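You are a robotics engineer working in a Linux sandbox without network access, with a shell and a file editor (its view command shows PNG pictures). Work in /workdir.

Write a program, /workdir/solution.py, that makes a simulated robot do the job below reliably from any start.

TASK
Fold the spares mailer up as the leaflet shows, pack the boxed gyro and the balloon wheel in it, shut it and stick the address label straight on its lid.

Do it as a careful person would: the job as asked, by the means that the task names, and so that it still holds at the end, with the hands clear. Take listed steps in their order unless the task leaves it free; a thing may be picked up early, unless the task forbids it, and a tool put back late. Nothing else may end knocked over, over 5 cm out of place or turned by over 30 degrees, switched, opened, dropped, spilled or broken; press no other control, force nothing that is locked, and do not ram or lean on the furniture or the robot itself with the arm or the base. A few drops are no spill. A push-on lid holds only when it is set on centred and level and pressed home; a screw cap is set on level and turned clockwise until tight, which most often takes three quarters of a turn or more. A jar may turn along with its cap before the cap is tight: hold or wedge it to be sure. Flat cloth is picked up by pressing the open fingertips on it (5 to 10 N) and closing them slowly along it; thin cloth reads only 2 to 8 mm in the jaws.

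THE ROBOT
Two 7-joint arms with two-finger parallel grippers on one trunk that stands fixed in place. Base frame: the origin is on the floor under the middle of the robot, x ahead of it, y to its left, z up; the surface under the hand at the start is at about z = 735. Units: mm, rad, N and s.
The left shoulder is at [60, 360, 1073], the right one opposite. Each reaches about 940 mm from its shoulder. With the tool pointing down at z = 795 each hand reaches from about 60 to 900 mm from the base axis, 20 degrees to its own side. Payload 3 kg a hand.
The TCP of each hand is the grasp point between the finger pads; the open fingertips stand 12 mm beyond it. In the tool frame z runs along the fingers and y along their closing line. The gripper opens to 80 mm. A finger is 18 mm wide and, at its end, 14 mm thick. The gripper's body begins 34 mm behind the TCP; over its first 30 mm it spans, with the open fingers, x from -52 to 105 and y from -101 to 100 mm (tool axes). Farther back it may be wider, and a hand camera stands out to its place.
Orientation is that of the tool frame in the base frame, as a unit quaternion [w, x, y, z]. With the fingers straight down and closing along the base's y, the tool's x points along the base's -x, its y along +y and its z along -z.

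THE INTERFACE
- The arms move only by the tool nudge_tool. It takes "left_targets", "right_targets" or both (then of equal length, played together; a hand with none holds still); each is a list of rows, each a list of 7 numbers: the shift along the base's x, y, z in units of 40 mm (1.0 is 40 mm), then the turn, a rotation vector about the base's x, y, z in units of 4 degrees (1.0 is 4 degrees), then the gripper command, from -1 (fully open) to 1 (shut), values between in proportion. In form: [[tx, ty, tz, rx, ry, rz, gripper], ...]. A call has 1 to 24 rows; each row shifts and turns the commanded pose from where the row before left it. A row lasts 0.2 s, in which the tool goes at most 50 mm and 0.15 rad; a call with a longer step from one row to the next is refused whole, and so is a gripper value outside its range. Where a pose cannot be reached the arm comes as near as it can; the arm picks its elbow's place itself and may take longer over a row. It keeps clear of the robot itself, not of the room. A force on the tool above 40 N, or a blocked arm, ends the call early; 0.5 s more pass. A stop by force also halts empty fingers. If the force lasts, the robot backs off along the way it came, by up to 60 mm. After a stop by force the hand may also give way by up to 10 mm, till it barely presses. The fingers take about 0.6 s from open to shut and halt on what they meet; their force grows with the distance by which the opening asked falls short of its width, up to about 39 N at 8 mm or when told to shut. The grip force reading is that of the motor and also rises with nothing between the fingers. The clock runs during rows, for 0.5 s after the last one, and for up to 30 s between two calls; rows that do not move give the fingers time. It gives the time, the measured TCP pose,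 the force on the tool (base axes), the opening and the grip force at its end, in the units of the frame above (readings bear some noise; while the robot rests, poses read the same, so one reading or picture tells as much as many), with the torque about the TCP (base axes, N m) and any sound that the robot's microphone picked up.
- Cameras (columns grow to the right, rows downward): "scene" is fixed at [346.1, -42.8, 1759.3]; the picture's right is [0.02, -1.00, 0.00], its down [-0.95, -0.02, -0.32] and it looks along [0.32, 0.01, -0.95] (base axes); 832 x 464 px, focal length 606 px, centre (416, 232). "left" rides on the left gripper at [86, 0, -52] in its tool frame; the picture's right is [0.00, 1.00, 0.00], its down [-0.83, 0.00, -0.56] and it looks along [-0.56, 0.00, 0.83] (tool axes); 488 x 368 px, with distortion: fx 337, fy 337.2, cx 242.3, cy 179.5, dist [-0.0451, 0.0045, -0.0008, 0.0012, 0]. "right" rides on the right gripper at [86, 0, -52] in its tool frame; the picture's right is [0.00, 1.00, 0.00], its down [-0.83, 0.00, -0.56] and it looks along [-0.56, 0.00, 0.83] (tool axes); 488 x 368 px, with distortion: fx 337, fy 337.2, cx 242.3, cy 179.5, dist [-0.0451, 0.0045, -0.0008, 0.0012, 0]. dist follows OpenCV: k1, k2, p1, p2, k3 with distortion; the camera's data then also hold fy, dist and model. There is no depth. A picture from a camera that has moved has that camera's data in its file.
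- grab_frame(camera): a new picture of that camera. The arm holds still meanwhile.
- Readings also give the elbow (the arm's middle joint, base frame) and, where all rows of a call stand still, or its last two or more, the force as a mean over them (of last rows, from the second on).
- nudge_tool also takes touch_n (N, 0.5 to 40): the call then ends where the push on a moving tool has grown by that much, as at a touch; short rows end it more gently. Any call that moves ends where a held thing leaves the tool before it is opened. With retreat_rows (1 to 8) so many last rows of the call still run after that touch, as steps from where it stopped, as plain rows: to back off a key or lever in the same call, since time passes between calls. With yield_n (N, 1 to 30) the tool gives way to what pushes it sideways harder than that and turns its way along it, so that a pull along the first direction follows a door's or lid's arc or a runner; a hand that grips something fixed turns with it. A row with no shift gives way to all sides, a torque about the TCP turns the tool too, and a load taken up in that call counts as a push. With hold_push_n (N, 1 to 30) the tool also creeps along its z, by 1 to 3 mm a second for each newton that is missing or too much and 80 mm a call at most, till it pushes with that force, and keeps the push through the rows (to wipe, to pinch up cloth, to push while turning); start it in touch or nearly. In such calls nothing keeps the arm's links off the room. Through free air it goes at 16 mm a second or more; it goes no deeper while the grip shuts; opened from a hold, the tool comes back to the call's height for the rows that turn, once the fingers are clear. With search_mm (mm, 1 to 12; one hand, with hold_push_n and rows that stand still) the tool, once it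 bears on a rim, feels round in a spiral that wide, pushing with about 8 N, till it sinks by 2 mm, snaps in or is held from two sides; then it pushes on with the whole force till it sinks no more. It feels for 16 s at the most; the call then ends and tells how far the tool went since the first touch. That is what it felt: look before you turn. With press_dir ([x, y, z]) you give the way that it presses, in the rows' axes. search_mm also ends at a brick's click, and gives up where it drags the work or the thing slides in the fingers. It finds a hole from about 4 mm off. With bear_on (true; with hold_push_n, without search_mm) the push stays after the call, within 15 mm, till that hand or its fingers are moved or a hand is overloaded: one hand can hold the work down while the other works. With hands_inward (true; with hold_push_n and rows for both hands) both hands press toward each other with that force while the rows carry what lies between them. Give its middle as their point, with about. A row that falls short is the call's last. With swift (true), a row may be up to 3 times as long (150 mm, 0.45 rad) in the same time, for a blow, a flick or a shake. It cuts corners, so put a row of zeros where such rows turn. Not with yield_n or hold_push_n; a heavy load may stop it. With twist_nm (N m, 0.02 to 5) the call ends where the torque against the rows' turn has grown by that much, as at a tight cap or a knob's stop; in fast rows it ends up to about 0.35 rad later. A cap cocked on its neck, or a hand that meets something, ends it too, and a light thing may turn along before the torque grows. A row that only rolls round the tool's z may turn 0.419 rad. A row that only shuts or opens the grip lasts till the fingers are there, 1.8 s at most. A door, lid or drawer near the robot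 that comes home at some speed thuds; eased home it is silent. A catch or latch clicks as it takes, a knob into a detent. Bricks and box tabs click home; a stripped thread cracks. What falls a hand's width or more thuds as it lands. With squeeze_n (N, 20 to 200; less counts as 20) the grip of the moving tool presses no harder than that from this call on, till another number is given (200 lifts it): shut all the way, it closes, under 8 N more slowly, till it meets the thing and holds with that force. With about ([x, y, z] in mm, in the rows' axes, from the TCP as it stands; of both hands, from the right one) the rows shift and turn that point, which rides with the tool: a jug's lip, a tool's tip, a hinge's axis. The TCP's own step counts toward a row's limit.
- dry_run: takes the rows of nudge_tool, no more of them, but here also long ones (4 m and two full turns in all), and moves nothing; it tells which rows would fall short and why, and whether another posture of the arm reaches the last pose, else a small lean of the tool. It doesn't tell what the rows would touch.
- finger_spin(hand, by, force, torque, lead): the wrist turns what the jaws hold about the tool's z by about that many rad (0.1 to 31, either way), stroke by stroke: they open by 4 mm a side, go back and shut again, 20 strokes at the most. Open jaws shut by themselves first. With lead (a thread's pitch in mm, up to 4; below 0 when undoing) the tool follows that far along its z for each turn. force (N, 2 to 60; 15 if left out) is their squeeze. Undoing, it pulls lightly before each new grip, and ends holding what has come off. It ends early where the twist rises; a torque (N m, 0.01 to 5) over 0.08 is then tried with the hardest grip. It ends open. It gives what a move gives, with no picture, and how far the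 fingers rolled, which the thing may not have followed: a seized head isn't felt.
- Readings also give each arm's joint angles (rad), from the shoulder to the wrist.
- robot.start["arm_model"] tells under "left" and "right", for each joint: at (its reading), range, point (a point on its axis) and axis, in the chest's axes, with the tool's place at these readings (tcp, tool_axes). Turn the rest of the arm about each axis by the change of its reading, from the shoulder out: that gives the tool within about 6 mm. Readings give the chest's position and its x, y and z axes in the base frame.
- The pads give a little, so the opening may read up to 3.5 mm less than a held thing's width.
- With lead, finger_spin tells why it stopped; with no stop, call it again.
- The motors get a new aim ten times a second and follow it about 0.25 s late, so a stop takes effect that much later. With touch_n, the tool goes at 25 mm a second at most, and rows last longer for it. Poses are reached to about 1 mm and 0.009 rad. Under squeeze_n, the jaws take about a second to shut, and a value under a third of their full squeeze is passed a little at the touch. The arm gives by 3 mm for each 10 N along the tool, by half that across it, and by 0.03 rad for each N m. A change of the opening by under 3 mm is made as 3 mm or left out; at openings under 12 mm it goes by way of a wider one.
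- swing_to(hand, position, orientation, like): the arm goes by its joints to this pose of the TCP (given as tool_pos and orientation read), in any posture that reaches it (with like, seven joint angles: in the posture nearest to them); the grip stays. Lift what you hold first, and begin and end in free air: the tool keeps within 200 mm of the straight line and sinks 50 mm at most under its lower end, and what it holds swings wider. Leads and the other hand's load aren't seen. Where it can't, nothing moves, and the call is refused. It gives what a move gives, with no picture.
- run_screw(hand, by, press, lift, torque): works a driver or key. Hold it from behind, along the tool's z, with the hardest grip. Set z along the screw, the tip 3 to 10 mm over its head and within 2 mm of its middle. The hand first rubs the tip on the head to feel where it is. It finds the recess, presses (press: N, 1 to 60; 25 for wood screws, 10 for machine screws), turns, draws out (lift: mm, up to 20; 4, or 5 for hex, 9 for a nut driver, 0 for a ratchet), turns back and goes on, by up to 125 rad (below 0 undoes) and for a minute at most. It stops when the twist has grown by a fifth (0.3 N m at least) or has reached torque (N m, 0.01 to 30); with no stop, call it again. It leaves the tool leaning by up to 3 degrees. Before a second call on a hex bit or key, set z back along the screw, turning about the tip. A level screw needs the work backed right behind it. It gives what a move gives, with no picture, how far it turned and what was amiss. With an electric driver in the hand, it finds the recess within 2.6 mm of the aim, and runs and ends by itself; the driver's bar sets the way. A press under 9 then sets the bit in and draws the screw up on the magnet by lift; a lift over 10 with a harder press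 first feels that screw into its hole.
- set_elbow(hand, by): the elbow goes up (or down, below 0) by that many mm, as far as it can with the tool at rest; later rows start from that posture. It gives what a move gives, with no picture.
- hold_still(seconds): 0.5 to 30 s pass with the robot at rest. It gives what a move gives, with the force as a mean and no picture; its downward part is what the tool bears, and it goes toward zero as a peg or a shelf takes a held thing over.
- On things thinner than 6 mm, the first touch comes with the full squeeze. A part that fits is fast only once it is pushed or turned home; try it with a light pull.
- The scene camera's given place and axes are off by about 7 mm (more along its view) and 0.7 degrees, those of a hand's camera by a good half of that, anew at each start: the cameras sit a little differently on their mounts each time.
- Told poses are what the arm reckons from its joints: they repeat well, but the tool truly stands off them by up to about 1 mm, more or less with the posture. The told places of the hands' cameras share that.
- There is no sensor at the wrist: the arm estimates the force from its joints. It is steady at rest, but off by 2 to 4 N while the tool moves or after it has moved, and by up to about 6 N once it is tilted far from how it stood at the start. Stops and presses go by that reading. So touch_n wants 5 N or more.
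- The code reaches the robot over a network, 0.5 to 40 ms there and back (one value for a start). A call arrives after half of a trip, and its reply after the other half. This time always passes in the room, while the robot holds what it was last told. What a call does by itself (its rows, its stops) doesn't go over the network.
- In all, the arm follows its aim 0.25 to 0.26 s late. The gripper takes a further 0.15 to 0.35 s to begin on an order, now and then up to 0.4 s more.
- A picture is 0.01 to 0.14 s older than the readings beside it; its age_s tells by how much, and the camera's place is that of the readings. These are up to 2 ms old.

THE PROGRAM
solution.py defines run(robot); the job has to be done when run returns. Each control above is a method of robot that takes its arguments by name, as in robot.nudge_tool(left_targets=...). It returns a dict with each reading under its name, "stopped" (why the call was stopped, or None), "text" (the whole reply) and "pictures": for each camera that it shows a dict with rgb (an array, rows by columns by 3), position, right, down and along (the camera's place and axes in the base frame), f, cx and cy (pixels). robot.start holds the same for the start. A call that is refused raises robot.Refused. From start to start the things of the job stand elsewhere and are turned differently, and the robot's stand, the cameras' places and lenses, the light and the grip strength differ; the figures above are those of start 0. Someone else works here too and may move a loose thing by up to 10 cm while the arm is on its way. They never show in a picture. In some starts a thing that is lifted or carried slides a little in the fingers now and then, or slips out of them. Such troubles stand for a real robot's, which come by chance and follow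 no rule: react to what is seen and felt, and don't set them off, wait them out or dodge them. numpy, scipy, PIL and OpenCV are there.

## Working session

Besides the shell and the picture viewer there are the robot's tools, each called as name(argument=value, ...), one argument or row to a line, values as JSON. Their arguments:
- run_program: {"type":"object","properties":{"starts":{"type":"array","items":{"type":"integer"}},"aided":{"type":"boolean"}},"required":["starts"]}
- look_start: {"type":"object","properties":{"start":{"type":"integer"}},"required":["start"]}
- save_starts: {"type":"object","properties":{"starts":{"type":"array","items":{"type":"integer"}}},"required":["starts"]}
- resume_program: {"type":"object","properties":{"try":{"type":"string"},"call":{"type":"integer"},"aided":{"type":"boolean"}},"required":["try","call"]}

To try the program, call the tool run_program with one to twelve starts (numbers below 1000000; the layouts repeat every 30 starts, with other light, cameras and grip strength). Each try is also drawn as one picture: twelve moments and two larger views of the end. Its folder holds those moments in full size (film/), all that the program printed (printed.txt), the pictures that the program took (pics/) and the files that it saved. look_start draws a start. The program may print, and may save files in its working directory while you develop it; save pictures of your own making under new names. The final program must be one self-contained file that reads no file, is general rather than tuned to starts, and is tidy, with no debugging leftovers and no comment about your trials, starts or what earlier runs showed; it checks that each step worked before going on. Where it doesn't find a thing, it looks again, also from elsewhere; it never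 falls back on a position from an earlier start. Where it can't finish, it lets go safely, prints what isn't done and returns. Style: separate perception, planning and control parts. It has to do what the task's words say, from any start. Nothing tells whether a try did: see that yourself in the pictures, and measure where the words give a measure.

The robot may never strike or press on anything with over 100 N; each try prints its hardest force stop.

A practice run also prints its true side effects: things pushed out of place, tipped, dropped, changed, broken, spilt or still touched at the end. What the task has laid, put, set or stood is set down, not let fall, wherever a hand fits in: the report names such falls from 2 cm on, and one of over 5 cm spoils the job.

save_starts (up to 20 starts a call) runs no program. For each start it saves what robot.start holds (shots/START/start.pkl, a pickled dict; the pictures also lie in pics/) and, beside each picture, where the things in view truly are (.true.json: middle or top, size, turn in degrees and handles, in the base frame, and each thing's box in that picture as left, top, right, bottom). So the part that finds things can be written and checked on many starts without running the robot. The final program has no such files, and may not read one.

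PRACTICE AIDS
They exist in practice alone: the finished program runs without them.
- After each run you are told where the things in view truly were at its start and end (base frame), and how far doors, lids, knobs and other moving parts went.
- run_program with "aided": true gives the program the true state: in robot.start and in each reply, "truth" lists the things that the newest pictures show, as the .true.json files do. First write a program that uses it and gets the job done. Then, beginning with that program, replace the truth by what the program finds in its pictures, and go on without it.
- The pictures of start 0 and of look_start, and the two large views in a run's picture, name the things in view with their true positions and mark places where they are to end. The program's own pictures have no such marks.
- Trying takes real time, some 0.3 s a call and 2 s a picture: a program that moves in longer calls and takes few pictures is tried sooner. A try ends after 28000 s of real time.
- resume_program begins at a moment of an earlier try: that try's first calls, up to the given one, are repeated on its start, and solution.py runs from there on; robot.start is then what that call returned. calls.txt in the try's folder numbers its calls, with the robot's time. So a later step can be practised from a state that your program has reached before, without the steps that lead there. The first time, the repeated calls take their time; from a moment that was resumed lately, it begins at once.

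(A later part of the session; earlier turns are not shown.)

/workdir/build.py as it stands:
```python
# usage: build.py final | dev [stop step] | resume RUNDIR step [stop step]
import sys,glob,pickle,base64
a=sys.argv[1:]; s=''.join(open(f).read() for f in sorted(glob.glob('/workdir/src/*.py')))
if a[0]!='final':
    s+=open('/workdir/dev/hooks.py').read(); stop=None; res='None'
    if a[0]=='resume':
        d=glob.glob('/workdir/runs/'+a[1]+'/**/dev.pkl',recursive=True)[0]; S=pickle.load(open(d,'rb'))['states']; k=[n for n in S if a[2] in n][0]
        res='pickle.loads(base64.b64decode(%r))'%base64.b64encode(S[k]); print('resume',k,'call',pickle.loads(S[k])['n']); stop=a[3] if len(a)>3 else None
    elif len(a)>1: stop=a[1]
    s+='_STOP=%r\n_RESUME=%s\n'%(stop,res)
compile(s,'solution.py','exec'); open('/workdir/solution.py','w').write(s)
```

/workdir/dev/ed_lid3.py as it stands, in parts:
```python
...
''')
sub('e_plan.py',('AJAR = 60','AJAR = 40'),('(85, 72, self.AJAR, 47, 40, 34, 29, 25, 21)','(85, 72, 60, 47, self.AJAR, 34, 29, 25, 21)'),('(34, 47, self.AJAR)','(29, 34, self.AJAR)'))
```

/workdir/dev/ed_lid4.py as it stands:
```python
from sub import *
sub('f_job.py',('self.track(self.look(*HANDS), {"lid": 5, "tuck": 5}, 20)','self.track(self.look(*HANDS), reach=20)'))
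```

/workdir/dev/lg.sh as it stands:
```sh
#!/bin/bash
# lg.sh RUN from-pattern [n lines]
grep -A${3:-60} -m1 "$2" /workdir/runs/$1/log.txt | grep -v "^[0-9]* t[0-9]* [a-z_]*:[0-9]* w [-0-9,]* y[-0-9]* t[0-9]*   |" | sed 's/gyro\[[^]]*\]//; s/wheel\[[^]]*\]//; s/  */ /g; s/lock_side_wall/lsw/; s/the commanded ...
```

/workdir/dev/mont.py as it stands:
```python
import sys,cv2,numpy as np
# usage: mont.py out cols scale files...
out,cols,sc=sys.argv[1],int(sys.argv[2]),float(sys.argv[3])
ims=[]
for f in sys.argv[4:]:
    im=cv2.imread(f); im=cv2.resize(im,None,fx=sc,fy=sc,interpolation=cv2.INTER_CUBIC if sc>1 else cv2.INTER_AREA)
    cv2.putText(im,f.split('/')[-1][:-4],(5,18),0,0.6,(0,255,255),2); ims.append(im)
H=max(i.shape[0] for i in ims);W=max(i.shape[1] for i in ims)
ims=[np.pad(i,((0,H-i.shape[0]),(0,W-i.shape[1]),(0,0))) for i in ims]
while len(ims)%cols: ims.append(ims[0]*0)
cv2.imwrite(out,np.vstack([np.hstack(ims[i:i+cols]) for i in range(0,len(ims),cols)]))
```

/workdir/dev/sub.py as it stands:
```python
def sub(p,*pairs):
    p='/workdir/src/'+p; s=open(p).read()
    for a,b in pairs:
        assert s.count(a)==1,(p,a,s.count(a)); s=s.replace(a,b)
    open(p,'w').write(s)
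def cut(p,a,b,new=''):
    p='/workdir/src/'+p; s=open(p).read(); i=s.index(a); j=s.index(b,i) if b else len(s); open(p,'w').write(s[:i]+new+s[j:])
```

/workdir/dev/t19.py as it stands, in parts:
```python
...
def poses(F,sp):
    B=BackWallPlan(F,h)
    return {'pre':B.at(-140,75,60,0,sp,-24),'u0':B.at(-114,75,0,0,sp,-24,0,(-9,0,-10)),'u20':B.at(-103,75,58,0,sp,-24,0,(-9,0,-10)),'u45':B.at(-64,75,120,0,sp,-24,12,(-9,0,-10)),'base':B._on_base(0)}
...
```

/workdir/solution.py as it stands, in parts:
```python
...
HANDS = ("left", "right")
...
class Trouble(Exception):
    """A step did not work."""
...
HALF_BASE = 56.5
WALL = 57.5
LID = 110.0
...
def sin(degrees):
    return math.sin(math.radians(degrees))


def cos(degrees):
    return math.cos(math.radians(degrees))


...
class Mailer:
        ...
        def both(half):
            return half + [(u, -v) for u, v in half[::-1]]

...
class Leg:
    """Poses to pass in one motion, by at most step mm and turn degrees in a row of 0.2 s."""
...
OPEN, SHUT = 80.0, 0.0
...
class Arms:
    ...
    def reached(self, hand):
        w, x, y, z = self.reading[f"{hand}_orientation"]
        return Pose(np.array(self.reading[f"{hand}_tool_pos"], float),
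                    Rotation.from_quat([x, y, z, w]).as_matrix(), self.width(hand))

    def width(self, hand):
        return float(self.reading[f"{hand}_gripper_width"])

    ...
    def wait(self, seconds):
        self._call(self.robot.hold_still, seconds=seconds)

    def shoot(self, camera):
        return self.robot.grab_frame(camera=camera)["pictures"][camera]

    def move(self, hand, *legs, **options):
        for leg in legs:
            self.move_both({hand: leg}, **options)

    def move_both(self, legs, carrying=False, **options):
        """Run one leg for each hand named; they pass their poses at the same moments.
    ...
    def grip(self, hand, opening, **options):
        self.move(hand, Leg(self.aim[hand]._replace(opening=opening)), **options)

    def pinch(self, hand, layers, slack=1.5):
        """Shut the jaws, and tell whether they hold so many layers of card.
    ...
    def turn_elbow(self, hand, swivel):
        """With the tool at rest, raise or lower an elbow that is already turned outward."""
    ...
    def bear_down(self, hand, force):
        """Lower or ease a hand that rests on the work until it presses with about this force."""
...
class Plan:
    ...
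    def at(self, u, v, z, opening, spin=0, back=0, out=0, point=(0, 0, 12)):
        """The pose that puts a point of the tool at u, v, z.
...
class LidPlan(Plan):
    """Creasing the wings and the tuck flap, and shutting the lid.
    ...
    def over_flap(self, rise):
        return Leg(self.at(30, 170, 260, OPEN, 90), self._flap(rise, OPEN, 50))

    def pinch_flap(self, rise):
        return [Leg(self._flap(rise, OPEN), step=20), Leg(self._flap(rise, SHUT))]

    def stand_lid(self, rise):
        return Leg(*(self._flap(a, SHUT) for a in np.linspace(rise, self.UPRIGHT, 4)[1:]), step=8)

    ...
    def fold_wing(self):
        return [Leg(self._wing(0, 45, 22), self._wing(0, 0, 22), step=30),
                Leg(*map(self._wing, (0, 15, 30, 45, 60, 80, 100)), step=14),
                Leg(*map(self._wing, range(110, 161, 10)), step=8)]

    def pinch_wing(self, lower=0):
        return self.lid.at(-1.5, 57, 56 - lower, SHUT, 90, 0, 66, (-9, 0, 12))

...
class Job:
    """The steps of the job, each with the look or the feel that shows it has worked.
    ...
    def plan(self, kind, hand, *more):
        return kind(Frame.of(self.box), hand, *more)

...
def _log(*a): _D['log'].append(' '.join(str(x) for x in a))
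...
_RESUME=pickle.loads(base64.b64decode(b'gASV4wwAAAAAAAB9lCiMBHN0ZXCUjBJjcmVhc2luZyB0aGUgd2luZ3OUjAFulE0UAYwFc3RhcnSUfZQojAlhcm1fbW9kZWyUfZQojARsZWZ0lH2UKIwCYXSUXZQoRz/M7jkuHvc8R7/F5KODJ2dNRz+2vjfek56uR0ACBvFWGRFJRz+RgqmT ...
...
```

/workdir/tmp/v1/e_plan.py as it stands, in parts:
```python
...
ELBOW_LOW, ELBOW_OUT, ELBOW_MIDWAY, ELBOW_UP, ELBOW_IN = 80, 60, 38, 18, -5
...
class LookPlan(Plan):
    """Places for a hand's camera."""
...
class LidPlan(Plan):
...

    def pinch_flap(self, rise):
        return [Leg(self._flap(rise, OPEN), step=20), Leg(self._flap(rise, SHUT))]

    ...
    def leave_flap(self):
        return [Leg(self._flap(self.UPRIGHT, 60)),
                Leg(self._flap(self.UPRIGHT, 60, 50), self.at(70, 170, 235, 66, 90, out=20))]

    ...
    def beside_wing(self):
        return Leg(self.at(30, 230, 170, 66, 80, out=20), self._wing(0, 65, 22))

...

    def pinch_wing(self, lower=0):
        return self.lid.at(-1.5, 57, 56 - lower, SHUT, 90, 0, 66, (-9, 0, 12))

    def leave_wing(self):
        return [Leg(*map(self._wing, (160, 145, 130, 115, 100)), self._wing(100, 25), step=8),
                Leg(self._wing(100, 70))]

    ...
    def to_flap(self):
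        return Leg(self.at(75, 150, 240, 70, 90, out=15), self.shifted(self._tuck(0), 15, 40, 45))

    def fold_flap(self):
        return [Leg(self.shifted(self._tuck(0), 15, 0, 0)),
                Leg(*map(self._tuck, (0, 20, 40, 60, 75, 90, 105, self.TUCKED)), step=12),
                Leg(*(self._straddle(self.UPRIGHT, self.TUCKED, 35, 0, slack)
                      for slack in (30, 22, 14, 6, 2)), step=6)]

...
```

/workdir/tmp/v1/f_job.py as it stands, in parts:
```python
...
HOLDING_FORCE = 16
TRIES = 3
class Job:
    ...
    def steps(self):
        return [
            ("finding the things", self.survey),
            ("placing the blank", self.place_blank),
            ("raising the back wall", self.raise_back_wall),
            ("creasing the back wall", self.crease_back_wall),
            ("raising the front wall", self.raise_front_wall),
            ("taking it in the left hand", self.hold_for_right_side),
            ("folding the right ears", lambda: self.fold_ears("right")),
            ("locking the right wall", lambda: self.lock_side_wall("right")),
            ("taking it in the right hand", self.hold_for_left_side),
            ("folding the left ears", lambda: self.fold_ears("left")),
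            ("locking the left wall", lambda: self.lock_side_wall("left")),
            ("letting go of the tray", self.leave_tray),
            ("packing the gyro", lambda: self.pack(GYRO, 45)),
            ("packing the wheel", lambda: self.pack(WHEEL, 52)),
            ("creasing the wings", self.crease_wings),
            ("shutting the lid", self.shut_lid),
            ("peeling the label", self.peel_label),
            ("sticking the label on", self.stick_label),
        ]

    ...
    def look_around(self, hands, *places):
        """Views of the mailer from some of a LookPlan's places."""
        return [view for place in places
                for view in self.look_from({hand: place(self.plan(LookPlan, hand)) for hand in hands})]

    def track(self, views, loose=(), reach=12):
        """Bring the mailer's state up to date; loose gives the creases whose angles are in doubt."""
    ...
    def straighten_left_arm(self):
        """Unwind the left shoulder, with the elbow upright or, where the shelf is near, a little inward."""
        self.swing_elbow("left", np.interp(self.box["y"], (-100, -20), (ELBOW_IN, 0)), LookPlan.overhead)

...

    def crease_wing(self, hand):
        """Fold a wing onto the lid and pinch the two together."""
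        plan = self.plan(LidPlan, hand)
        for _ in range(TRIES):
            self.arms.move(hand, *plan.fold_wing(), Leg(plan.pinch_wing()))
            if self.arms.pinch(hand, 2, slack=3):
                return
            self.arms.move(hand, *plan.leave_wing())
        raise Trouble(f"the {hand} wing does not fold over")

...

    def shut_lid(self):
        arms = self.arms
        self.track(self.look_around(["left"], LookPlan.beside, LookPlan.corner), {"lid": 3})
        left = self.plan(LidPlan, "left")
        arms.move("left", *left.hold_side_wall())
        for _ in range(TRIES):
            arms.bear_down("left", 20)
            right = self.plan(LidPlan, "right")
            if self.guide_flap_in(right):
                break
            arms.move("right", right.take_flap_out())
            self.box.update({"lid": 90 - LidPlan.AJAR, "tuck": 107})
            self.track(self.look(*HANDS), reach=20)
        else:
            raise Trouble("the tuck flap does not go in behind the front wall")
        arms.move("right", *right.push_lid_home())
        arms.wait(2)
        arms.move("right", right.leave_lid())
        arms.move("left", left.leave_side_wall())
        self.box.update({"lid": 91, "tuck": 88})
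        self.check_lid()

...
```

```bash
cd /workdir; P=runs/084_start105/pics; python3 dev/mont.py tmp/m.png 3 1.0 $P/331_left.png $P/334_left.png $P/337_left.png $P/332_right.png $P/335_right.png $P/338_right.png; grep -h "crease_wings:10 l" runs/079*/log.txt runs/080*/log.txt | grep -E "Lw=(4|5|6|7|8|9|10)[0-9] " | sed 's/gyro\[[^]]*\]//; s/wheel\[[^]]*\]//; s/  */ /g' | cut -c1-120; grep -h "crease_wings:9 r" runs/079*/log.txt runs/080*/log.txt | awk 'NR%3==0' | sed 's/gyro\[[^]]*\]//; s/wheel\[[^]]*\]//; s/  */ /g' | cut -c1-120
```

```text
277 t474 crease_wings:10 l 566,0,750 y0 t1 Lw=100 lid=-14 T=11 | l[1,3,1] w66 s12 r[-1,-2,0] w2 
278 t474 crease_wings:10 l 518,-46,750 y1 t1 Lw=97 lid=-13 T=10 | l[1,3,-1] w66 s5 r[2,-5,1] w3 
268 t461 crease_wings:10 l 517,-70,751 y1 t1 Lw=95 lid=-14 T=12 | l[-3,0,1] w66 s3 r[0,-2,1] w3 
267 t466 crease_wings:10 l 522,-48,751 y1 t1 Lw=93 lid=-13 T=10 | l[0,1,-2] w66 s4 r[-2,-3,1] w3 
271 t476 crease_wings:10 l 520,36,751 y1 t2 Lw=97 lid=-15 T=12 | l[-1,5,0] w66 s3 r[0,-2,1] w3 
277 t476 crease_wings:10 l 527,59,750 y1 t1 Lw=93 lid=-12 T=9 | l[1,3,-2] w66 s2 r[0,2,-2] w3 
275 t475 crease_wings:10 l 528,37,750 y1 t1 Lw=90 lid=-12 T=10 | l[1,3,1] w66 s3 r[1,-3,0] w2 
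286 t491 crease_wings:10 l 510,-13,751 y-1 t1 Lw=99 lid=-14 T=12 | l[2,6,1] w66 s4 r[2,-2,0] w3 
286 t492 crease_wings:10 l 529,-114,750 y1 t1 Lw=92 lid=-11 T=9 | l[-3,3,0] w66 s8 r[1,-2,0] w3 
272 t476 crease_wings:10 l 528,32,750 y0 t1 Lw=98 lid=-13 T=10 | l[-2,-1,0] w66 s4 r[0,-2,0] w3 
280 t490 crease_wings:10 l 527,-116,751 y0 t2 Lw=98 lid=-12 T=10 | l[1,3,-3] w66 s8 r[0,-4,1] w3 
284 t486 crease_wings:10 l 514,-109,750 y0 t1 Lw=98 lid=-13 T=10 | l[-1,4,0] w66 s5 r[0,0,0] w3 
298 t513 crease_wings:10 l 523,-48,751 y1 t1 Lw=96 lid=-13 T=11 | l[1,3,-1] w66 s6 r[0,-2,-1] w3 
278 t476 crease_wings:10 l 508,-14,751 y0 t2 Lw=99 lid=-13 T=10 | l[4,4,1] w66 s3 r[-1,-1,-2] w3 
274 t463 crease_wings:10 l 527,-40,750 y0 t1 Lw=94 lid=-13 T=10 | l[1,1,-1] w66 s6 r[-1,0,-2] w3 
300 t518 crease_wings:10 l 526,87,750 y0 t1 Lw=92 T=10 | l[0,3,-1] w66 s2 r[0,-4,0] w3 
275 t477 crease_wings:10 l 523,-15,751 y0 t1 Lw=90 lid=-13 T=11 | l[1,3,-1] w66 s5 r[-3,-1,0] w3 
275 t482 crease_wings:10 l 523,-46,750 y-1 t1 Lw=98 lid=-13 T=11 | l[-1,2,2] w66 s6 r[0,-3,0] w3 
274 t467 crease_wings:10 l 520,102,750 y1 t1 Lw=96 lid=-13 T=11 | l[3,5,0] w66 s0 r[-1,-4,1] w3 
276 t479 crease_wings:10 l 523,5,751 y0 t1 Lw=89 T=10 | l[-1,6,0] w66 s5 r[0,-3,-2] w3 
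275 t469 crease_wings:9 r 571,3,750 y0 t1 lid=-12 T=9 | l[1,0,0] w66 r[0,0,0] w2 s44 
276 t471 crease_wings:9 r 524,-42,750 y0 t1 lid=-11 T=8 | l[0,-1,0] w66 r[2,1,-1] w3 s39 
266 t457 crease_wings:9 r 523,-65,750 y0 t2 lid=-12 T=9 | l[-2,-2,1] w66 r[1,2,0] w3 s38 
265 t461 crease_wings:9 r 527,-45,750 y1 t2 lid=-11 T=8 | l[-2,1,-2] w66 r[-1,0,1] w3 s40 
269 t472 crease_wings:9 r 525,40,751 y0 t2 lid=-12 T=9 | l[0,2,-1] w66 r[2,2,1] w3 s43 
275 t472 crease_wings:9 r 533,63,750 y1 t1 lid=-10 T=7 | l[2,2,-1] w66 r[2,2,-2] w3 s43 
273 t470 crease_wings:9 r 534,41,750 y0 t1 lid=-10 T=8 | l[0,0,0] w66 r[2,-1,0] w2 s43 
284 t486 crease_wings:9 r 517,-9,750 y-1 t2 lid=-12 T=9 | l[1,4,-1] w66 r[2,0,0] w3 s39 
284 t487 crease_wings:9 r 537,-108,750 y0 t1 lid=-9 T=6 | l[-1,0,-1] w66 r[2,2,0] w3 s39 
270 t471 crease_wings:9 r 533,35,750 y0 t1 lid=-11 T=8 | l[-1,-3,-1] w66 r[0,2,0] w2 s43 
278 t486 crease_wings:9 r 537,-109,750 y-1 t1 lid=-8 T=6 | l[0,1,-4] w66 r[1,-1,0] w3 s36 
282 t482 crease_wings:9 r 519,-106,750 y0 t1 lid=-11 T=8 | l[-1,0,-1] w66 r[0,1,1] w2 s35 
296 t509 crease_wings:9 r 528,-44,750 y0 t2 lid=-12 T=9 | l[0,2,-1] w66 r[2,3,-1] w3 s40 
276 t472 crease_wings:9 r 512,-12,750 y-1 t1 lid=-11 T=8 | l[4,2,-1] w66 r[0,2,1] w3 s40 
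272 t460 crease_wings:9 r 534,-36,750 y-1 t1 lid=-11 T=8 | l[-1,-2,0] w66 r[0,2,-2] w2 s40 
298 t514 crease_wings:9 r 532,91,750 y0 t2 lid=-11 T=8 | l[1,1,0] w66 r[0,-1,1] w3 s44 
273 t473 crease_wings:9 r 530,-9,750 y-1 t2 lid=-11 T=8 | l[2,0,-2] w66 r[0,2,0] w3 s40 
273 t477 crease_wings:9 r 528,-42,750 y-1 t1 lid=-11 T=9 | l[0,0,1] w66 r[1,0,0] w2 s40 
272 t463 crease_wings:9 r 525,106,750 y0 t2 lid=-11 T=9 | l[3,2,0] w66 r[0,0,1] w3 s45 
274 t475 crease_wings:9 r 528,9,750 y-1 t2 lid=-11 T=8 | l[-1,5,3] w66 r[2,-1,-2] w3 s41 
```

View /workdir/tmp/m.png

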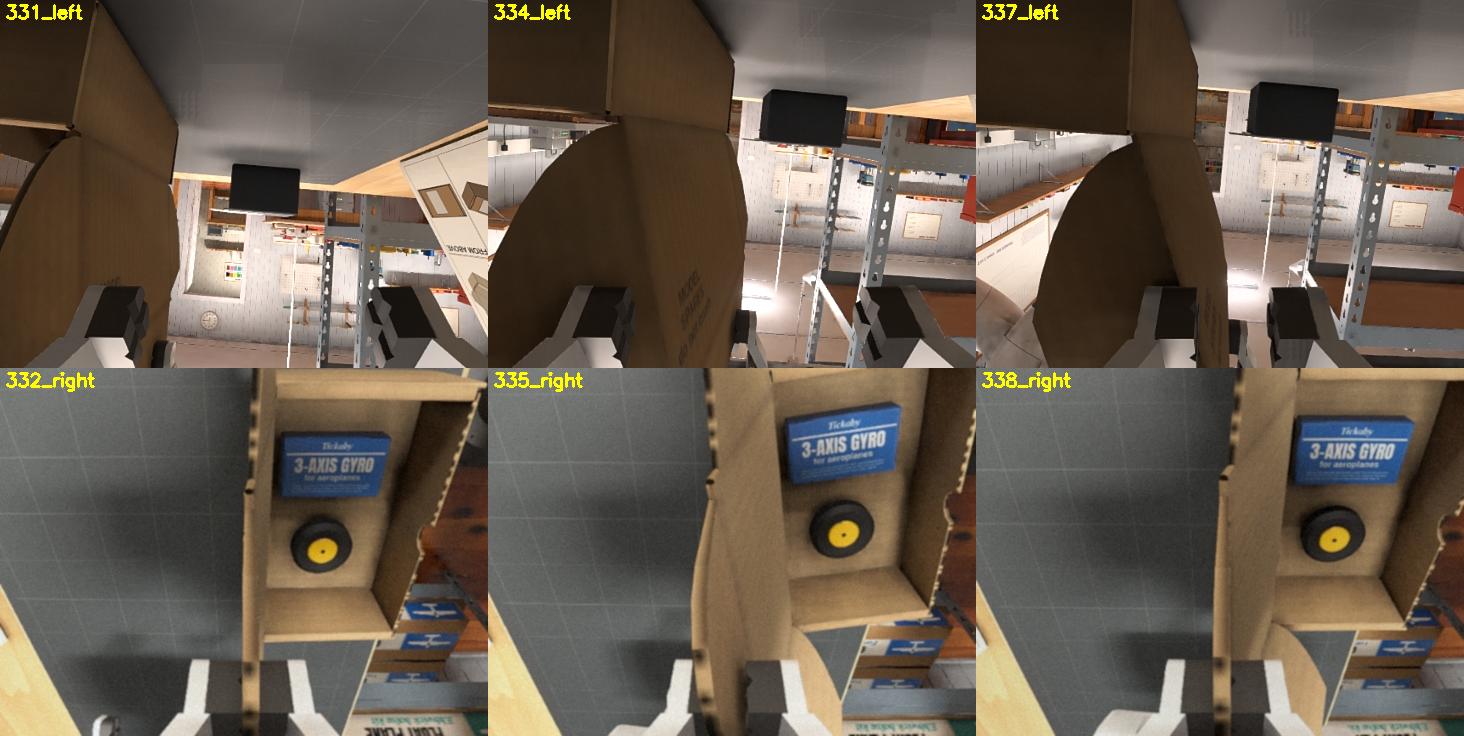

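```bash
cd /workdir; cat > dev/exp_wing.sh <<'EOF'
#!/bin/bash
# exp_wing.sh V PRESS
cd /workdir; python3 build.py resume 083_start105 "creasing the wings" "shutting the lid" >/dev/null; cat >> solution.py <<EOP
def _flap(self, rise, opening, above=0):
    return self.at(HALF_BASE - LID * cos(rise), $1, WALL + LID * sin(rise) + 22 + above, opening, 90)
def _cw(self):
    arms=self.arms
    arms.aim={h:arms.reached(h) for h in HANDS}
    self.box.update(x=585.1,y=3.2,yaw=1.0); rise=113
    LidPlan._flap=_flap
    left, right = self.plan(LidPlan, "left"), self.plan(LidPlan, "right")
    arms.move("right", Leg(right.over_flap(rise).poses[-1]))
    arms.move("right", *right.pinch_flap(rise), right.stand_lid(rise))
    if $2: arms.bear_down("right",$2)
    for leg in left.fold_wing():
        for p in leg.poses: arms.move('left',Leg(p,step=leg.step))
    arms.move('left',Leg(left.pinch_wing()))
    arms.grip('left',SHUT); _log(arms.width('left'),arms.width('right'),arms.reading['right_finger_force'])
    for c in ('left','right','scene'): arms.shoot(c)
    Job.give_up=lambda s:None
Job.crease_wings=_cw
EOP
EOF
chmod +x dev/exp_wing.sh; dev/exp_wing.sh 40 13
```

```text
(no output)
```

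resume_program(
  try="082_start105",
  call=283,
  aided=true,
)

```text
start 105: the program ran to its end; ended at 509 s after 26 calls; force stops 0; side effects: pc box lid is still touched; pc box flap is still touched; pc box left dust is still touched; picture: runs/085_start105/film.png
truly, at the start (base frame, mm): spares mailer middle [616.0, -11.0, 748.0], turned -90.0 degrees; boxed gyro middle [742.0, 265.0, 755.0], turned 47.0 degrees; spares mailer inside top [620.0, -11.0, 750.0], turned -90.0 degrees; balloon wheel middle [542.0, 259.0, 755.0], turned -130.0 degrees; address label middle [705.0, -355.0, 822.0], turned -90.0 degrees; spares mailer right front ear middle [533.0, -131.0, 748.0], turned to -0.0 degrees (shut 90.0, open 0.0); spares mailer right inner wall middle [618.0, -202.0, 748.0], turned to -0.0 degrees (shut 90.0, open 0.0); spares mailer right wall top middle [617.0, -170.0, 748.0], turned to -0.0 degrees (shut 90.0, open 0.0); spares mailer right outer wall middle [617.0, -138.0, 748.0], turned to 0.0 degrees (shut 90.0, open 0.0); spares mailer front wall middle [531.0, -11.0, 748.0], turned to 0.0 degrees (shut 90.0, open 0.0); spares mailer right back ear middle [701.0, -130.0, 748.0], turned to 0.0 degrees (shut 90.0, open 0.0); spares mailer left inner wall middle [614.0, 181.0, 748.0], turned to -0.0 degrees (shut 90.0, open 0.0); spares mailer left front ear middle [531.0, 109.0, 748.0], turned to -0.0 degrees (shut 90.0, open 0.0); spares mailer left wall top middle [615.0, 149.0, 748.0], turned to -0.0 degrees (shut 90.0, open 0.0); spares mailer left outer wall middle [615.0, 117.0, 748.0], turned to 0.0 degrees (shut 90.0, open 0.0); label feeder middle [743.0, -355.0, 784.0], turned -90.0 degrees
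truly, at the end (base frame, mm): spares mailer middle [581.0, 2.0, 749.0], turned -90.0 degrees; boxed gyro middle [586.0, -34.0, 758.0], turned -180.0 degrees; spares mailer inside top [585.0, 2.0, 750.0], turned -90.0 degrees; balloon wheel middle [584.0, 39.0, 759.0], turned -131.0 degrees; address label middle [705.0, -355.0, 822.0], turned -90.0 degrees; spares mailer left lid wing middle [642.0, 68.0, 862.0], turned to 172.0 degrees (shut 90.0, open 0.0); spares mailer tuck flap middle [652.0, 2.0, 941.0], turned to 8.7 degrees (shut 90.0, open 0.0); spares mailer lid middle [645.0, 2.0, 861.0], turned to -9.0 degrees (shut 90.0, open 0.0); spares mailer left wall top middle [581.0, 98.0, 807.0], turned to 89.3 degrees (shut 90.0, open 0.0); spares mailer left inner wall middle [581.0, 94.0, 778.0], turned to 90.0 degrees (shut 90.0, open 0.0); spares mailer left outer wall middle [581.0, 101.0, 778.0], turned to 89.5 degrees (shut 90.0, open 0.0); spares mailer back wall middle [637.0, 2.0, 778.0], turned to 90.7 degrees (shut 90.0, open 0.0); spares mailer right lid wing middle [645.0, -106.0, 862.0], turned to 0.0 degrees (shut 90.0, open 0.0); spares mailer left front ear middle [549.0, 97.0, 776.0], turned to 89.5 degrees (shut 90.0, open 0.0); black project board middle [699.0, -10.0, 741.0], turned -90.0 degrees; spares mailer front wall middle [525.0, 2.0, 777.0], turned to 90.6 degrees (shut 90.0, open 0.0)
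truly, parts that move: spares mailer right front ear turns from 90 (shut) to 0 (open) degrees: -0 at the start, -0 to -0 on the way, -0 at the end; spares mailer right inner wall turns from 90 (shut) to 0 (open) degrees: -0 at the start, -0 to 90.3 on the way, 90.3 at the end; spares mailer right wall top turns from 90 (shut) to 0 (open) degrees: -0 at the start, -0 to 89 on the way, 88.9 at the end; spares mailer right outer wall turns from 90 (shut) to 0 (open) degrees: 0 at the start, 0 to 89.5 on the way, 89.5 at the end; spares mailer front wall turns from 90 (shut) to 0 (open) degrees: 0 at the start, 0 to 90.6 on the way, 90.6 at the end; spares mailer right back ear turns from 90 (shut) to 0 (open) degrees: 0 at the start, 0 to 89.5 on the way, 89.5 at the end; spares mailer left inner wall turns from 90 (shut) to 0 (open) degrees: -0 at the start, -0 to 90 on the way, 90 at the end; spares mailer left front ear turns from 90 (shut) to 0 (open) degrees: -0 at the start, -0 to 89.5 on the way, 89.5 at the end
Stopped while shutting the lid: dev stop.
Not done: shutting the lid, peeling the label, sticking the label on
```

```bash
cd /workdir; dev/lg.sh $(ls runs | tail -1) "== creasing" 40 140
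```

```text
== creasing the wings after call 276
277 t485 - r 583,3,748 y0 t0 B=90 LBe=90 LFe=90 Li=90 Lo=90 Lt=89 lid=-23 Rt=89 label[705, -355, 822, 0, 0] | l[-2,-2,2] w66 r[0,0,0] w80 s4
278 t486 - r 583,3,748 y0 t0 RBe=90 | l[-2,-2,2] w66 r[-1,0,2] w80 s44 
279 t488 - r 592,3,748 y1 t0 lid=-19 T=18 | l[-2,-2,2] w66 r[-1,1,5] w3 s44 
280 t490 - r 582,2,750 y1 t1 lid=-10 Ri=90 Ro=90 T=8 | l[-2,-2,2] w66 r[2,1,2] w3 s43 
281 t491 - r 581,2,748 y1 t0 | l[-2,-2,2] w66 r[1,0,5] w3 s43 
282 t492 - r 581,2,748 y1 t0 | l[-2,-2,3] w66 r[2,-2,10] w3 s43 
283 t492 - l 581,2,748 y1 t0 | l[-2,-1,3] w66 s7 r[1,-2,10] w3 
284 t494 - l 581,2,748 y1 t0 | l[-1,-2,0] w66 s8 r[2,0,9] w3 
285 t495 - l 581,2,748 y1 t0 | l[2,-1,3] w66 s7 r[2,-1,10] w3 
286 t495 - l 580,2,748 y1 t0 Lw=10 | l[4,0,1] w66 s7 r[0,-1,10] w3 
287 t496 - l 578,1,748 y2 t0 Lw=18 | l[3,0,1] w66 s8 r[0,-1,9] w3 
288 t497 - l 578,1,748 y2 t0 Lw=33 | l[3,1,3] w65 s9 r[-1,-2,11] w3 
289 t498 - l 578,1,748 y2 t0 Lw=53 | l[3,2,4] w66 s9 r[0,-1,10] w3 
290 t498 - l 578,1,748 y2 t0 Lw=75 | l[1,0,3] w66 s11 r[0,-1,10] w3 
291 t499 - l 578,1,748 y2 t0 Lw=99 | l[0,0,4] w66 s12 r[1,-1,9] w3 
292 t501 - l 578,1,748 y2 t0 Lw=110 | l[-1,1,3] w59 s13 r[1,-2,10] w3 
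293 t502 - l 578,1,748 y2 t0 Lw=123 | l[-1,1,3] w55 s13 r[1,-2,10] w3 
294 t503 - l 578,1,748 y2 t0 Lw=133 T=10 | l[-1,1,2] w48 s13 r[1,-2,10] w3 
295 t504 - l 579,1,748 y1 t0 Lw=143 | l[-1,0,3] w40 s14 r[2,-2,10] w3 
296 t506 - l 579,1,748 y1 t0 Lw=155 | l[-1,-1,3] w30 s14 r[2,-2,10] w3 
297 t507 - l 579,2,748 y1 t0 Lw=164 | l[0,0,3] w21 s14 r[2,-2,10] w3 
298 t508 - l 581,2,749 y0 t0 Lw=172 | l[-1,1,4] w6 s14 r[2,-2,10] w3 
299 t509 - l 581,2,749 y0 t0 | l[-1,1,3] w6 s14 r[2,-2,10] w3 
6.3 2.7 22.0
END {'B': 90.5, 'LBe': 89.5, 'LFe': 89.5, 'Li': 90.0, 'Lo': 89.5, 'Lt': 89.3, 'lid': -10.2, 'Rt': 89.0, 'RBe': 89.5, 'T': 9.5, 'Ri': 90.3, '
```

```bash
cd /workdir/dev; cat > ed_wing.py <<'EOF'
from sub import *
cut('f_job.py','    def crease_wing(self, hand):','    def shut_lid(self):','''    def fold_wing(self, plan):
        """Fold a wing onto the lid and pinch the two together; tells whether the jaws hold both."""
        with suppress(Blocked):
            self.arms.move(plan.hand, *plan.fold_wing(), Leg(plan.pinch_wing()))
            if self.arms.pinch(plan.hand, 2, slack=3):
                return True
        self.arms.move(plan.hand, *plan.leave_wing())
        return False

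    def crease_left_wing(self):
        """The right hand steadies the lid by its flap and presses the box down through it."""
        arms = self.arms
        self.straighten_left_arm()
        for _ in range(TRIES):
            self.track(self.look_around(HANDS, LookPlan.beside), {"lid": 5})
            left, right = self.plan(LidPlan, "left"), self.plan(LidPlan, "right")
            rise = 180 - self.box["back"] - self.box["lid"]
            arms.turn_elbow("right", ELBOW_MIDWAY)
            arms.move_both({"left": left.beside_wing(), "right": right.over_flap(rise)})
            arms.move("right", *right.pinch_flap(rise))
            if arms.pinch("right", 1):
                arms.move("right", right.stand_lid(rise))
                arms.bear_down("right", HOLDING_FORCE)
                if self.fold_wing(left):
                    return
                self.box["left wing"] = 90
            arms.move("right", *right.leave_flap())
        raise Trouble("the left wing does not fold over")

    def crease_right_wing(self):
        """Now the left hand, which still pinches its wing, steadies the lid."""
        arms, plan = self.arms, self.plan(LidPlan, "right")
        loosen, leave = plan.leave_flap()
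        arms.move("right", loosen)
        arms.bear_down("left", HOLDING_FORCE)
        arms.move("right", leave, Leg(plan.beside_wing().poses[-1]))
        arms.turn_elbow("right", ELBOW_UP)
        if not any(self.fold_wing(plan) for _ in range(TRIES)):
            raise Trouble("the right wing does not fold over")
        arms.wait(5)
        arms.move("right", *plan.leave_wing())

    def bend_tuck_flap(self):
        """The right hand goes on holding the flap bent."""
        arms, plan = self.arms, self.plan(LidPlan, "right")
        arms.turn_elbow("right", ELBOW_LOW)
        arms.move("right", plan.to_flap())
        arms.turn_elbow("right", ELBOW_OUT)
        arms.move("right", *plan.fold_flap())
        arms.move("left", *self.plan(LidPlan, "left").leave_wing())
        self.box.update({"lid": -4, "tuck": 107, "left wing": 103, "right wing": 103})

''')
sub('f_job.py',('''            ("creasing the wings", self.crease_wings),
''','''            ("creasing the left wing", self.crease_left_wing),
            ("creasing the right wing", self.crease_right_wing),
            ("bending the tuck flap", self.bend_tuck_flap),
'''),('arms.move("right", *right.pinch_flap(rise))','arms.move("right", right.astride_flap(rise))'))
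sub('e_plan.py',('''    def pinch_flap(self, rise):
        return [Leg(self._flap(rise, OPEN), step=20), Leg(self._flap(rise, SHUT))]''','''    def astride_flap(self, rise):
        return Leg(self._flap(rise, OPEN), step=20)'''),
('''    def pinch_wing(self, lower=0):
        return self.lid.at(-1.5, 57, 56 - lower,''','''    def pinch_wing(self):
        return self.lid.at(-1.5, 57, 56,'''))
EOF
python3 ed_wing.py; cd ..; cat > dev/exp_wing2.sh <<'EOF'
#!/bin/bash
cd /workdir; python3 build.py resume 083_start105 "creasing the wings" "peeling the label" >/dev/null; cat >> solution.py <<EOP
_RESUME['step']='creasing the left wing'
_clw=Job.crease_left_wing
def _cw(self):
    arms=self.arms
    arms.aim={h:arms.reached(h) for h in HANDS}
    self.box.update(x=585.1,y=3.2,yaw=1.0); rise=113
    left, right = self.plan(LidPlan, "left"), self.plan(LidPlan, "right")
    arms.move("right", right.astride_flap(rise)); arms.pinch("right",1); arms.move("right",right.stand_lid(rise))
    ok=self.fold_wing(left); _log('FIRST',ok)
    if not ok:
        self.box["left wing"] = 90
        arms.move("right", *right.leave_flap())
        self.straighten_left_arm=lambda:None
        _clw(self)
Job.crease_left_wing=_cw
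EOP
EOF
chmod +x dev/exp_wing2.sh; dev/exp_wing2.sh
```

```text
(no output)
```

resume_program(
  try="082_start105",
  call=283,
  aided=true,
)

```text
start 105: the program ran to its end; ended at 584 s after 64 calls; force stops 0; side effects: none; picture: runs/086_start105/film.png
truly, at the start (base frame, mm): spares mailer middle [616.0, -11.0, 748.0], turned -90.0 degrees; boxed gyro middle [742.0, 265.0, 755.0], turned 47.0 degrees; spares mailer inside top [620.0, -11.0, 750.0], turned -90.0 degrees; balloon wheel middle [542.0, 259.0, 755.0], turned -130.0 degrees; address label middle [705.0, -355.0, 822.0], turned -90.0 degrees; spares mailer right front ear middle [533.0, -131.0, 748.0], turned to -0.0 degrees (shut 90.0, open 0.0); spares mailer right inner wall middle [618.0, -202.0, 748.0], turned to -0.0 degrees (shut 90.0, open 0.0); spares mailer right wall top middle [617.0, -170.0, 748.0], turned to -0.0 degrees (shut 90.0, open 0.0); spares mailer right outer wall middle [617.0, -138.0, 748.0], turned to 0.0 degrees (shut 90.0, open 0.0); spares mailer front wall middle [531.0, -11.0, 748.0], turned to 0.0 degrees (shut 90.0, open 0.0); spares mailer right back ear middle [701.0, -130.0, 748.0], turned to 0.0 degrees (shut 90.0, open 0.0); spares mailer left inner wall middle [614.0, 181.0, 748.0], turned to -0.0 degrees (shut 90.0, open 0.0); spares mailer left front ear middle [531.0, 109.0, 748.0], turned to -0.0 degrees (shut 90.0, open 0.0); spares mailer left wall top middle [615.0, 149.0, 748.0], turned to -0.0 degrees (shut 90.0, open 0.0); spares mailer left outer wall middle [615.0, 117.0, 748.0], turned to 0.0 degrees (shut 90.0, open 0.0); label feeder middle [743.0, -355.0, 784.0], turned -90.0 degrees
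truly, at the end (base frame, mm): address label middle [705.0, -355.0, 822.0], turned -90.0 degrees; spares mailer right wall top middle [595.0, -97.0, 807.0], turned to 88.6 degrees (shut 90.0, open 0.0); spares mailer left wall top middle [586.0, 93.0, 807.0], turned to 89.2 degrees (shut 90.0, open 0.0); spares mailer right lid wing middle [595.0, -85.0, 783.0], turned to 101.5 degrees (shut 90.0, open 0.0); spares mailer left lid wing middle [587.0, 80.0, 783.0], turned to 103.3 degrees (shut 90.0, open 0.0); spares mailer right outer wall middle [596.0, -101.0, 778.0], turned to 89.5 degrees (shut 90.0, open 0.0); spares mailer right inner wall middle [595.0, -93.0, 778.0], turned to 90.7 degrees (shut 90.0, open 0.0); spares mailer left outer wall middle [585.0, 96.0, 778.0], turned to 89.5 degrees (shut 90.0, open 0.0); spares mailer left inner wall middle [586.0, 89.0, 778.0], turned to 90.1 degrees (shut 90.0, open 0.0); spares mailer lid middle [591.0, -2.0, 804.0], turned to 91.1 degrees (shut 90.0, open 0.0); spares mailer back wall middle [646.0, 1.0, 778.0], turned to 91.3 degrees (shut 90.0, open 0.0); spares mailer front wall middle [534.0, -5.0, 777.0], turned to 89.1 degrees (shut 90.0, open 0.0); spares mailer tuck flap middle [537.0, -5.0, 776.0], turned to 88.5 degrees (shut 90.0, open 0.0); black project board middle [700.0, -10.0, 741.0], turned -90.0 degrees; label feeder middle [743.0, -355.0, 784.0], turned -90.0 degrees
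truly, parts that move: spares mailer right front ear turns from 90 (shut) to 0 (open) degrees: -0 at the start, -0 to 89.5 on the way, 89.5 at the end; spares mailer right inner wall turns from 90 (shut) to 0 (open) degrees: -0 at the start, -0 to 90.7 on the way, 90.7 at the end; spares mailer right wall top turns from 90 (shut) to 0 (open) degrees: -0 at the start, -0 to 89 on the way, 88.6 at the end; spares mailer right outer wall turns from 90 (shut) to 0 (open) degrees: 0 at the start, 0 to 89.5 on the way, 89.5 at the end; spares mailer front wall turns from 90 (shut) to 0 (open) degrees: 0 at the start, 0 to 90.5 on the way, 89.1 at the end; spares mailer right back ear turns from 90 (shut) to 0 (open) degrees: 0 at the start, 0 to 89.5 on the way, 89.5 at the end; spares mailer left inner wall turns from 90 (shut) to 0 (open) degrees: -0 at the start, -0 to 90.1 on the way, 90.1 at the end; spares mailer left front ear turns from 90 (shut) to 0 (open) degrees: -0 at the start, -0 to 90.3 on the way, 89.8 at the end
Stopped while peeling the label: dev stop.
Not done: peeling the label, sticking the label on
```

```bash
cd /workdir; dev/lg.sh $(ls runs | tail -1) "== creasing" 110 140
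```

```text
== creasing the left wing after call 276
277 t486 - r 583,3,748 y0 t0 B=90 LBe=90 Li=90 Lo=90 Lt=89 lid=-23 RBe=90 Rt=89 label[705, -355, 822, 0, 0] | l[-1,-2,2] w66 r[0,0,2] w80 s4
278 t487 - r 591,3,748 y1 t0 lid=-20 T=18 | l[-1,-2,2] w66 r[-1,1,4] w3 s44 
279 t489 - r 582,2,750 y1 t1 lid=-11 Ri=90 Ro=90 T=8 | l[-1,-3,2] w66 r[2,0,1] w3 s43 
280 t490 fold_wing:3 l 581,2,750 y1 t1 | l[0,-1,2] w66 s8 r[2,1,1] w3 
281 t492 fold_wing:3 l 575,-3,750 y1 t1 LFe=90 Lw=93 lid=-12 T=10 | l[-1,1,3] w66 s12 r[1,-2,1] w3 
282 t494 fold_wing:3 l 586,0,750 y0 t1 Lw=156 lid=-7 T=6 | l[0,0,3] w21 s14 r[2,-2,1] w3 
283 t496 fold_wing:3 l 586,-1,750 y1 t1 Lw=172 | l[-1,1,3] w6 s14 r[2,-2,2] w3 
284 t496 fold_wing:4 l 586,-1,750 y1 t1 | l[0,1,2] w6 s14 r[2,-2,2] w3 
FIRST True
== creasing the right wing after call 284
285 t498 crease_right_wing:4 r 589,-2,749 y3 t0 | l[1,-1,2] w6 r[0,0,1] w60 s43 
286 t499 crease_right_wing:5 l 588,-2,748 y3 t0 | l[0,-1,9] w6 s14 r[0,0,1] w60 
287 t500 crease_right_wing:5 l 588,-2,748 y3 t0 | l[0,-1,14] w6 s14 r[0,0,1] w60 
288 t502 crease_right_wing:6 r 589,-2,748 y3 t0 | l[1,-1,14] w6 r[1,0,2] w66 s51 
289 t504 crease_right_wing:6 r 589,-2,748 y3 t0 | l[2,-1,13] w6 r[2,-2,1] w66 s71 
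290 t506 crease_right_wing:7 r 589,-2,748 y3 t0 | l[1,-1,14] w6 r[2,-1,1] w66 s23 
291 t507 crease_right_wing:8 r 589,-2,748 y3 t0 | l[1,-1,14] w6 r[1,-2,1] w66 s24 
292 t510 crease_right_wing:8 r 587,-1,748 y2 t0 Rw=104 | l[1,0,13] w6 r[1,-3,2] w66 s33 
293 t511 crease_right_wing:8 r 589,-2,748 y3 t0 Rw=152 | l[1,0,12] w6 r[2,-6,0] w21 s35 
294 t513 crease_right_wing:8 r 585,0,749 y1 t0 Rw=172 | l[-2,2,14] w6 r[3,-7,0] w6 s35 
295 t513 crease_right_wing:8 r 585,0,749 y1 t0 | l[-2,2,14] w6 r[3,-7,0] w6 s35 
296 t519 crease_right_wing:10 w 585,0,749 y1 t0 | l[-2,2,14] w6 r[4,-7,1] w6 
297 t522 crease_right_wing:11 r 586,0,748 y2 t0 Rw=102 | l[0,1,13] w6 r[2,-1,1] w66 s32 
298 t522 crease_right_wing:11 r 586,0,748 y2 t0 | l[0,1,12] w6 r[1,-1,-1] w66 s31 
== bending the tuck flap after call 298
299 t525 bend_tuck_flap:3 r 586,0,748 y2 t0 | l[0,0,13] w6 r[2,-2,0] w66 s80 
300 t527 bend_tuck_flap:4 r 587,-1,748 y2 t0 | l[1,0,12] w6 r[0,1,1] w70 s42 
301 t528 bend_tuck_flap:5 r 587,-1,748 y2 t0 | l[0,1,12] w6 r[1,-1,1] w70 s58 
302 t529 bend_tuck_flap:6 r 587,-1,748 y2 t0 | l[0,1,13] w6 r[0,-1,2] w70 s60 
303 t532 bend_tuck_flap:6 r 587,-1,749 y2 t1 lid=-4 T=106 | l[-3,1,14] w6 r[3,0,7] w69 s58 
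304 t534 bend_tuck_flap:6 r 589,-2,748 y3 t0 | l[-5,2,12] w6 r[5,1,6] w38 s57 
305 t536 bend_tuck_flap:7 l 589,-2,748 y3 t0 Lw=104 | l[0,-1,1] w66 s12 r[1,-1,5] w38 
306 t537 bend_tuck_flap:7 l 590,-1,748 y3 t0 | l[1,0,4] w66 s10 r[1,-1,6] w38 
== shutting the lid after call 306
307 t540 shut_lid:2 l 590,-1,748 y3 t0 F=90 | l[0,-2,0] w80 s0 r[1,2,4] w37 
310 t543 shut_lid:2 l 590,-1,748 y3 t0 RFe=90 | l[-2,-1,0] w80 s-0 r[1,2,4] w37 
 FIT mailer [309, 312] err [ 0.1 0.7 -0.1] sup 0.95 n128 x=590.1 y=-0.3 yaw=2.9 lid=-3.8
313 t547 shut_lid:4 l 590,-1,748 y3 t0 | l[0,0,1] w70 s9 r[0,2,5] w37 
314 t550 shut_lid:4 l 590,-1,748 y3 t0 | l[-4,2,18] w70 s9 r[1,2,4] w37 
315 t552 shut_lid:8 r 590,-1,748 y3 t0 lid=4 | l[-5,2,20] w70 r[1,2,6] w35 s56 
316 t553 shut_lid:8 r 590,-2,748 y3 t0 lid=17 | l[-3,2,18] w70 r[0,1,6] w35 s54 
317 t554 shut_lid:8 r 590,-2,748 y3 t0 lid=29 | l[-3,1,18] w70 r[0,1,7] w36 s51 
318 t556 shut_lid:8 r 590,-2,748 y3 t0 lid=41 T=109 | l[-3,1,18] w70 r[-2,1,7] w38 s49 
319 t557 shut_lid:8 r 590,-2,748 y3 t0 lid=48 T=112 | l[-3,2,19] w70 r[-1,0,8] w39 s48 
320 t558 shut_lid:8 r 591,-2,748 y3 t0 lid=54 T=113 | l[-2,1,18] w70 r[-3,2,8] w39 s48 
321 t559 shut_lid:8 r 591,-2,748 y3 t0 lid=58 | l[-2,1,17] w70 r[0,2,6] w42 s47 
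322 t560 shut_lid:8 r 591,-2,748 y3 t0 lid=62 T=112 | l[-2,1,17] w70 r[-1,2,8] w41 s47 
323 t561 shut_lid:8 r 591,-2,748 y3 t0 lid=66 T=110 | l[-2,1,17] w70 r[0,2,8] w41 s47 
324 t565 shut_lid:15 r 591,-2,748 y3 t0 lid=83 T=96 | l[-1,1,17] w70 r[4,1,5] w76 s53 
325 t567 shut_lid:15 r 591,-2,748 y3 t0 lid=91 T=88 | l[-1,2,16] w70 r[2,1,4] w76 s53 
327 t572 shut_lid:17 r 591,-2,748 y3 t0 | l[-1,1,16] w70 r[0,0,1] w76 s53 
328 t573 shut_lid:18 l 591,-2,748 y3 t0 | l[0,-1,0] w70 s7 r[0,0,1] w76 
329 t576 shut_lid:20 lr 591,-2,748 y3 t0 | l[0,-2,0] w80 s-1 r[0,0,1] w80 s48 
333 t579 shut_lid:20 lr 591,-2,748 y3 t0 | l[-1,0,-1] w80 s-0 r[0,0,1] w80 s56 
 FIT mailer [331, 332, 335, 336] err [-0.1 -2. 0. ] sup 0.69 n300 x=590.9 y=-4.0 yaw=3.0
337 t581 give_up:4 l 591,-2,748 y3 t0 | l[-1,0,0] w80 s-0 r[0,0,2] w80 
338 t582 give_up:5 l 591,-2,748 y3 t0 | l[2,0,0] w80 s-0 r[0,0,2] w80 
339 t583 give_up:4 r 591,-2,748 y3 t0 | l[1,0,0] w80 r[0,0,2] w80 s56 
340 t584 give_up:5 r 591,-2,748 y3 t0 | l[2,0,0] w80 r[2,0,1] w80 s55 
END {'B': 90.5, 'LBe': 89.5, 'Li': 90.0, 'Lo': 89.5, 'Lt': 89.3, 'lid': 91.1, 'RBe': 89.5, 'Rt': 89.0, 'T': 88.5, 'Ri': 90.3, 'Ro': 89.5, 'L
```

```bash
cd /workdir; sed -i 's/ok=self.fold_wing(left)/ok=self.fold_wing(LidPlan(left.frame.moved((0,-12,0)),"left"))/; s/"peeling the label"/"shutting the lid"/' dev/exp_wing2.sh; dev/exp_wing2.sh
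```

```text
(no output)
```

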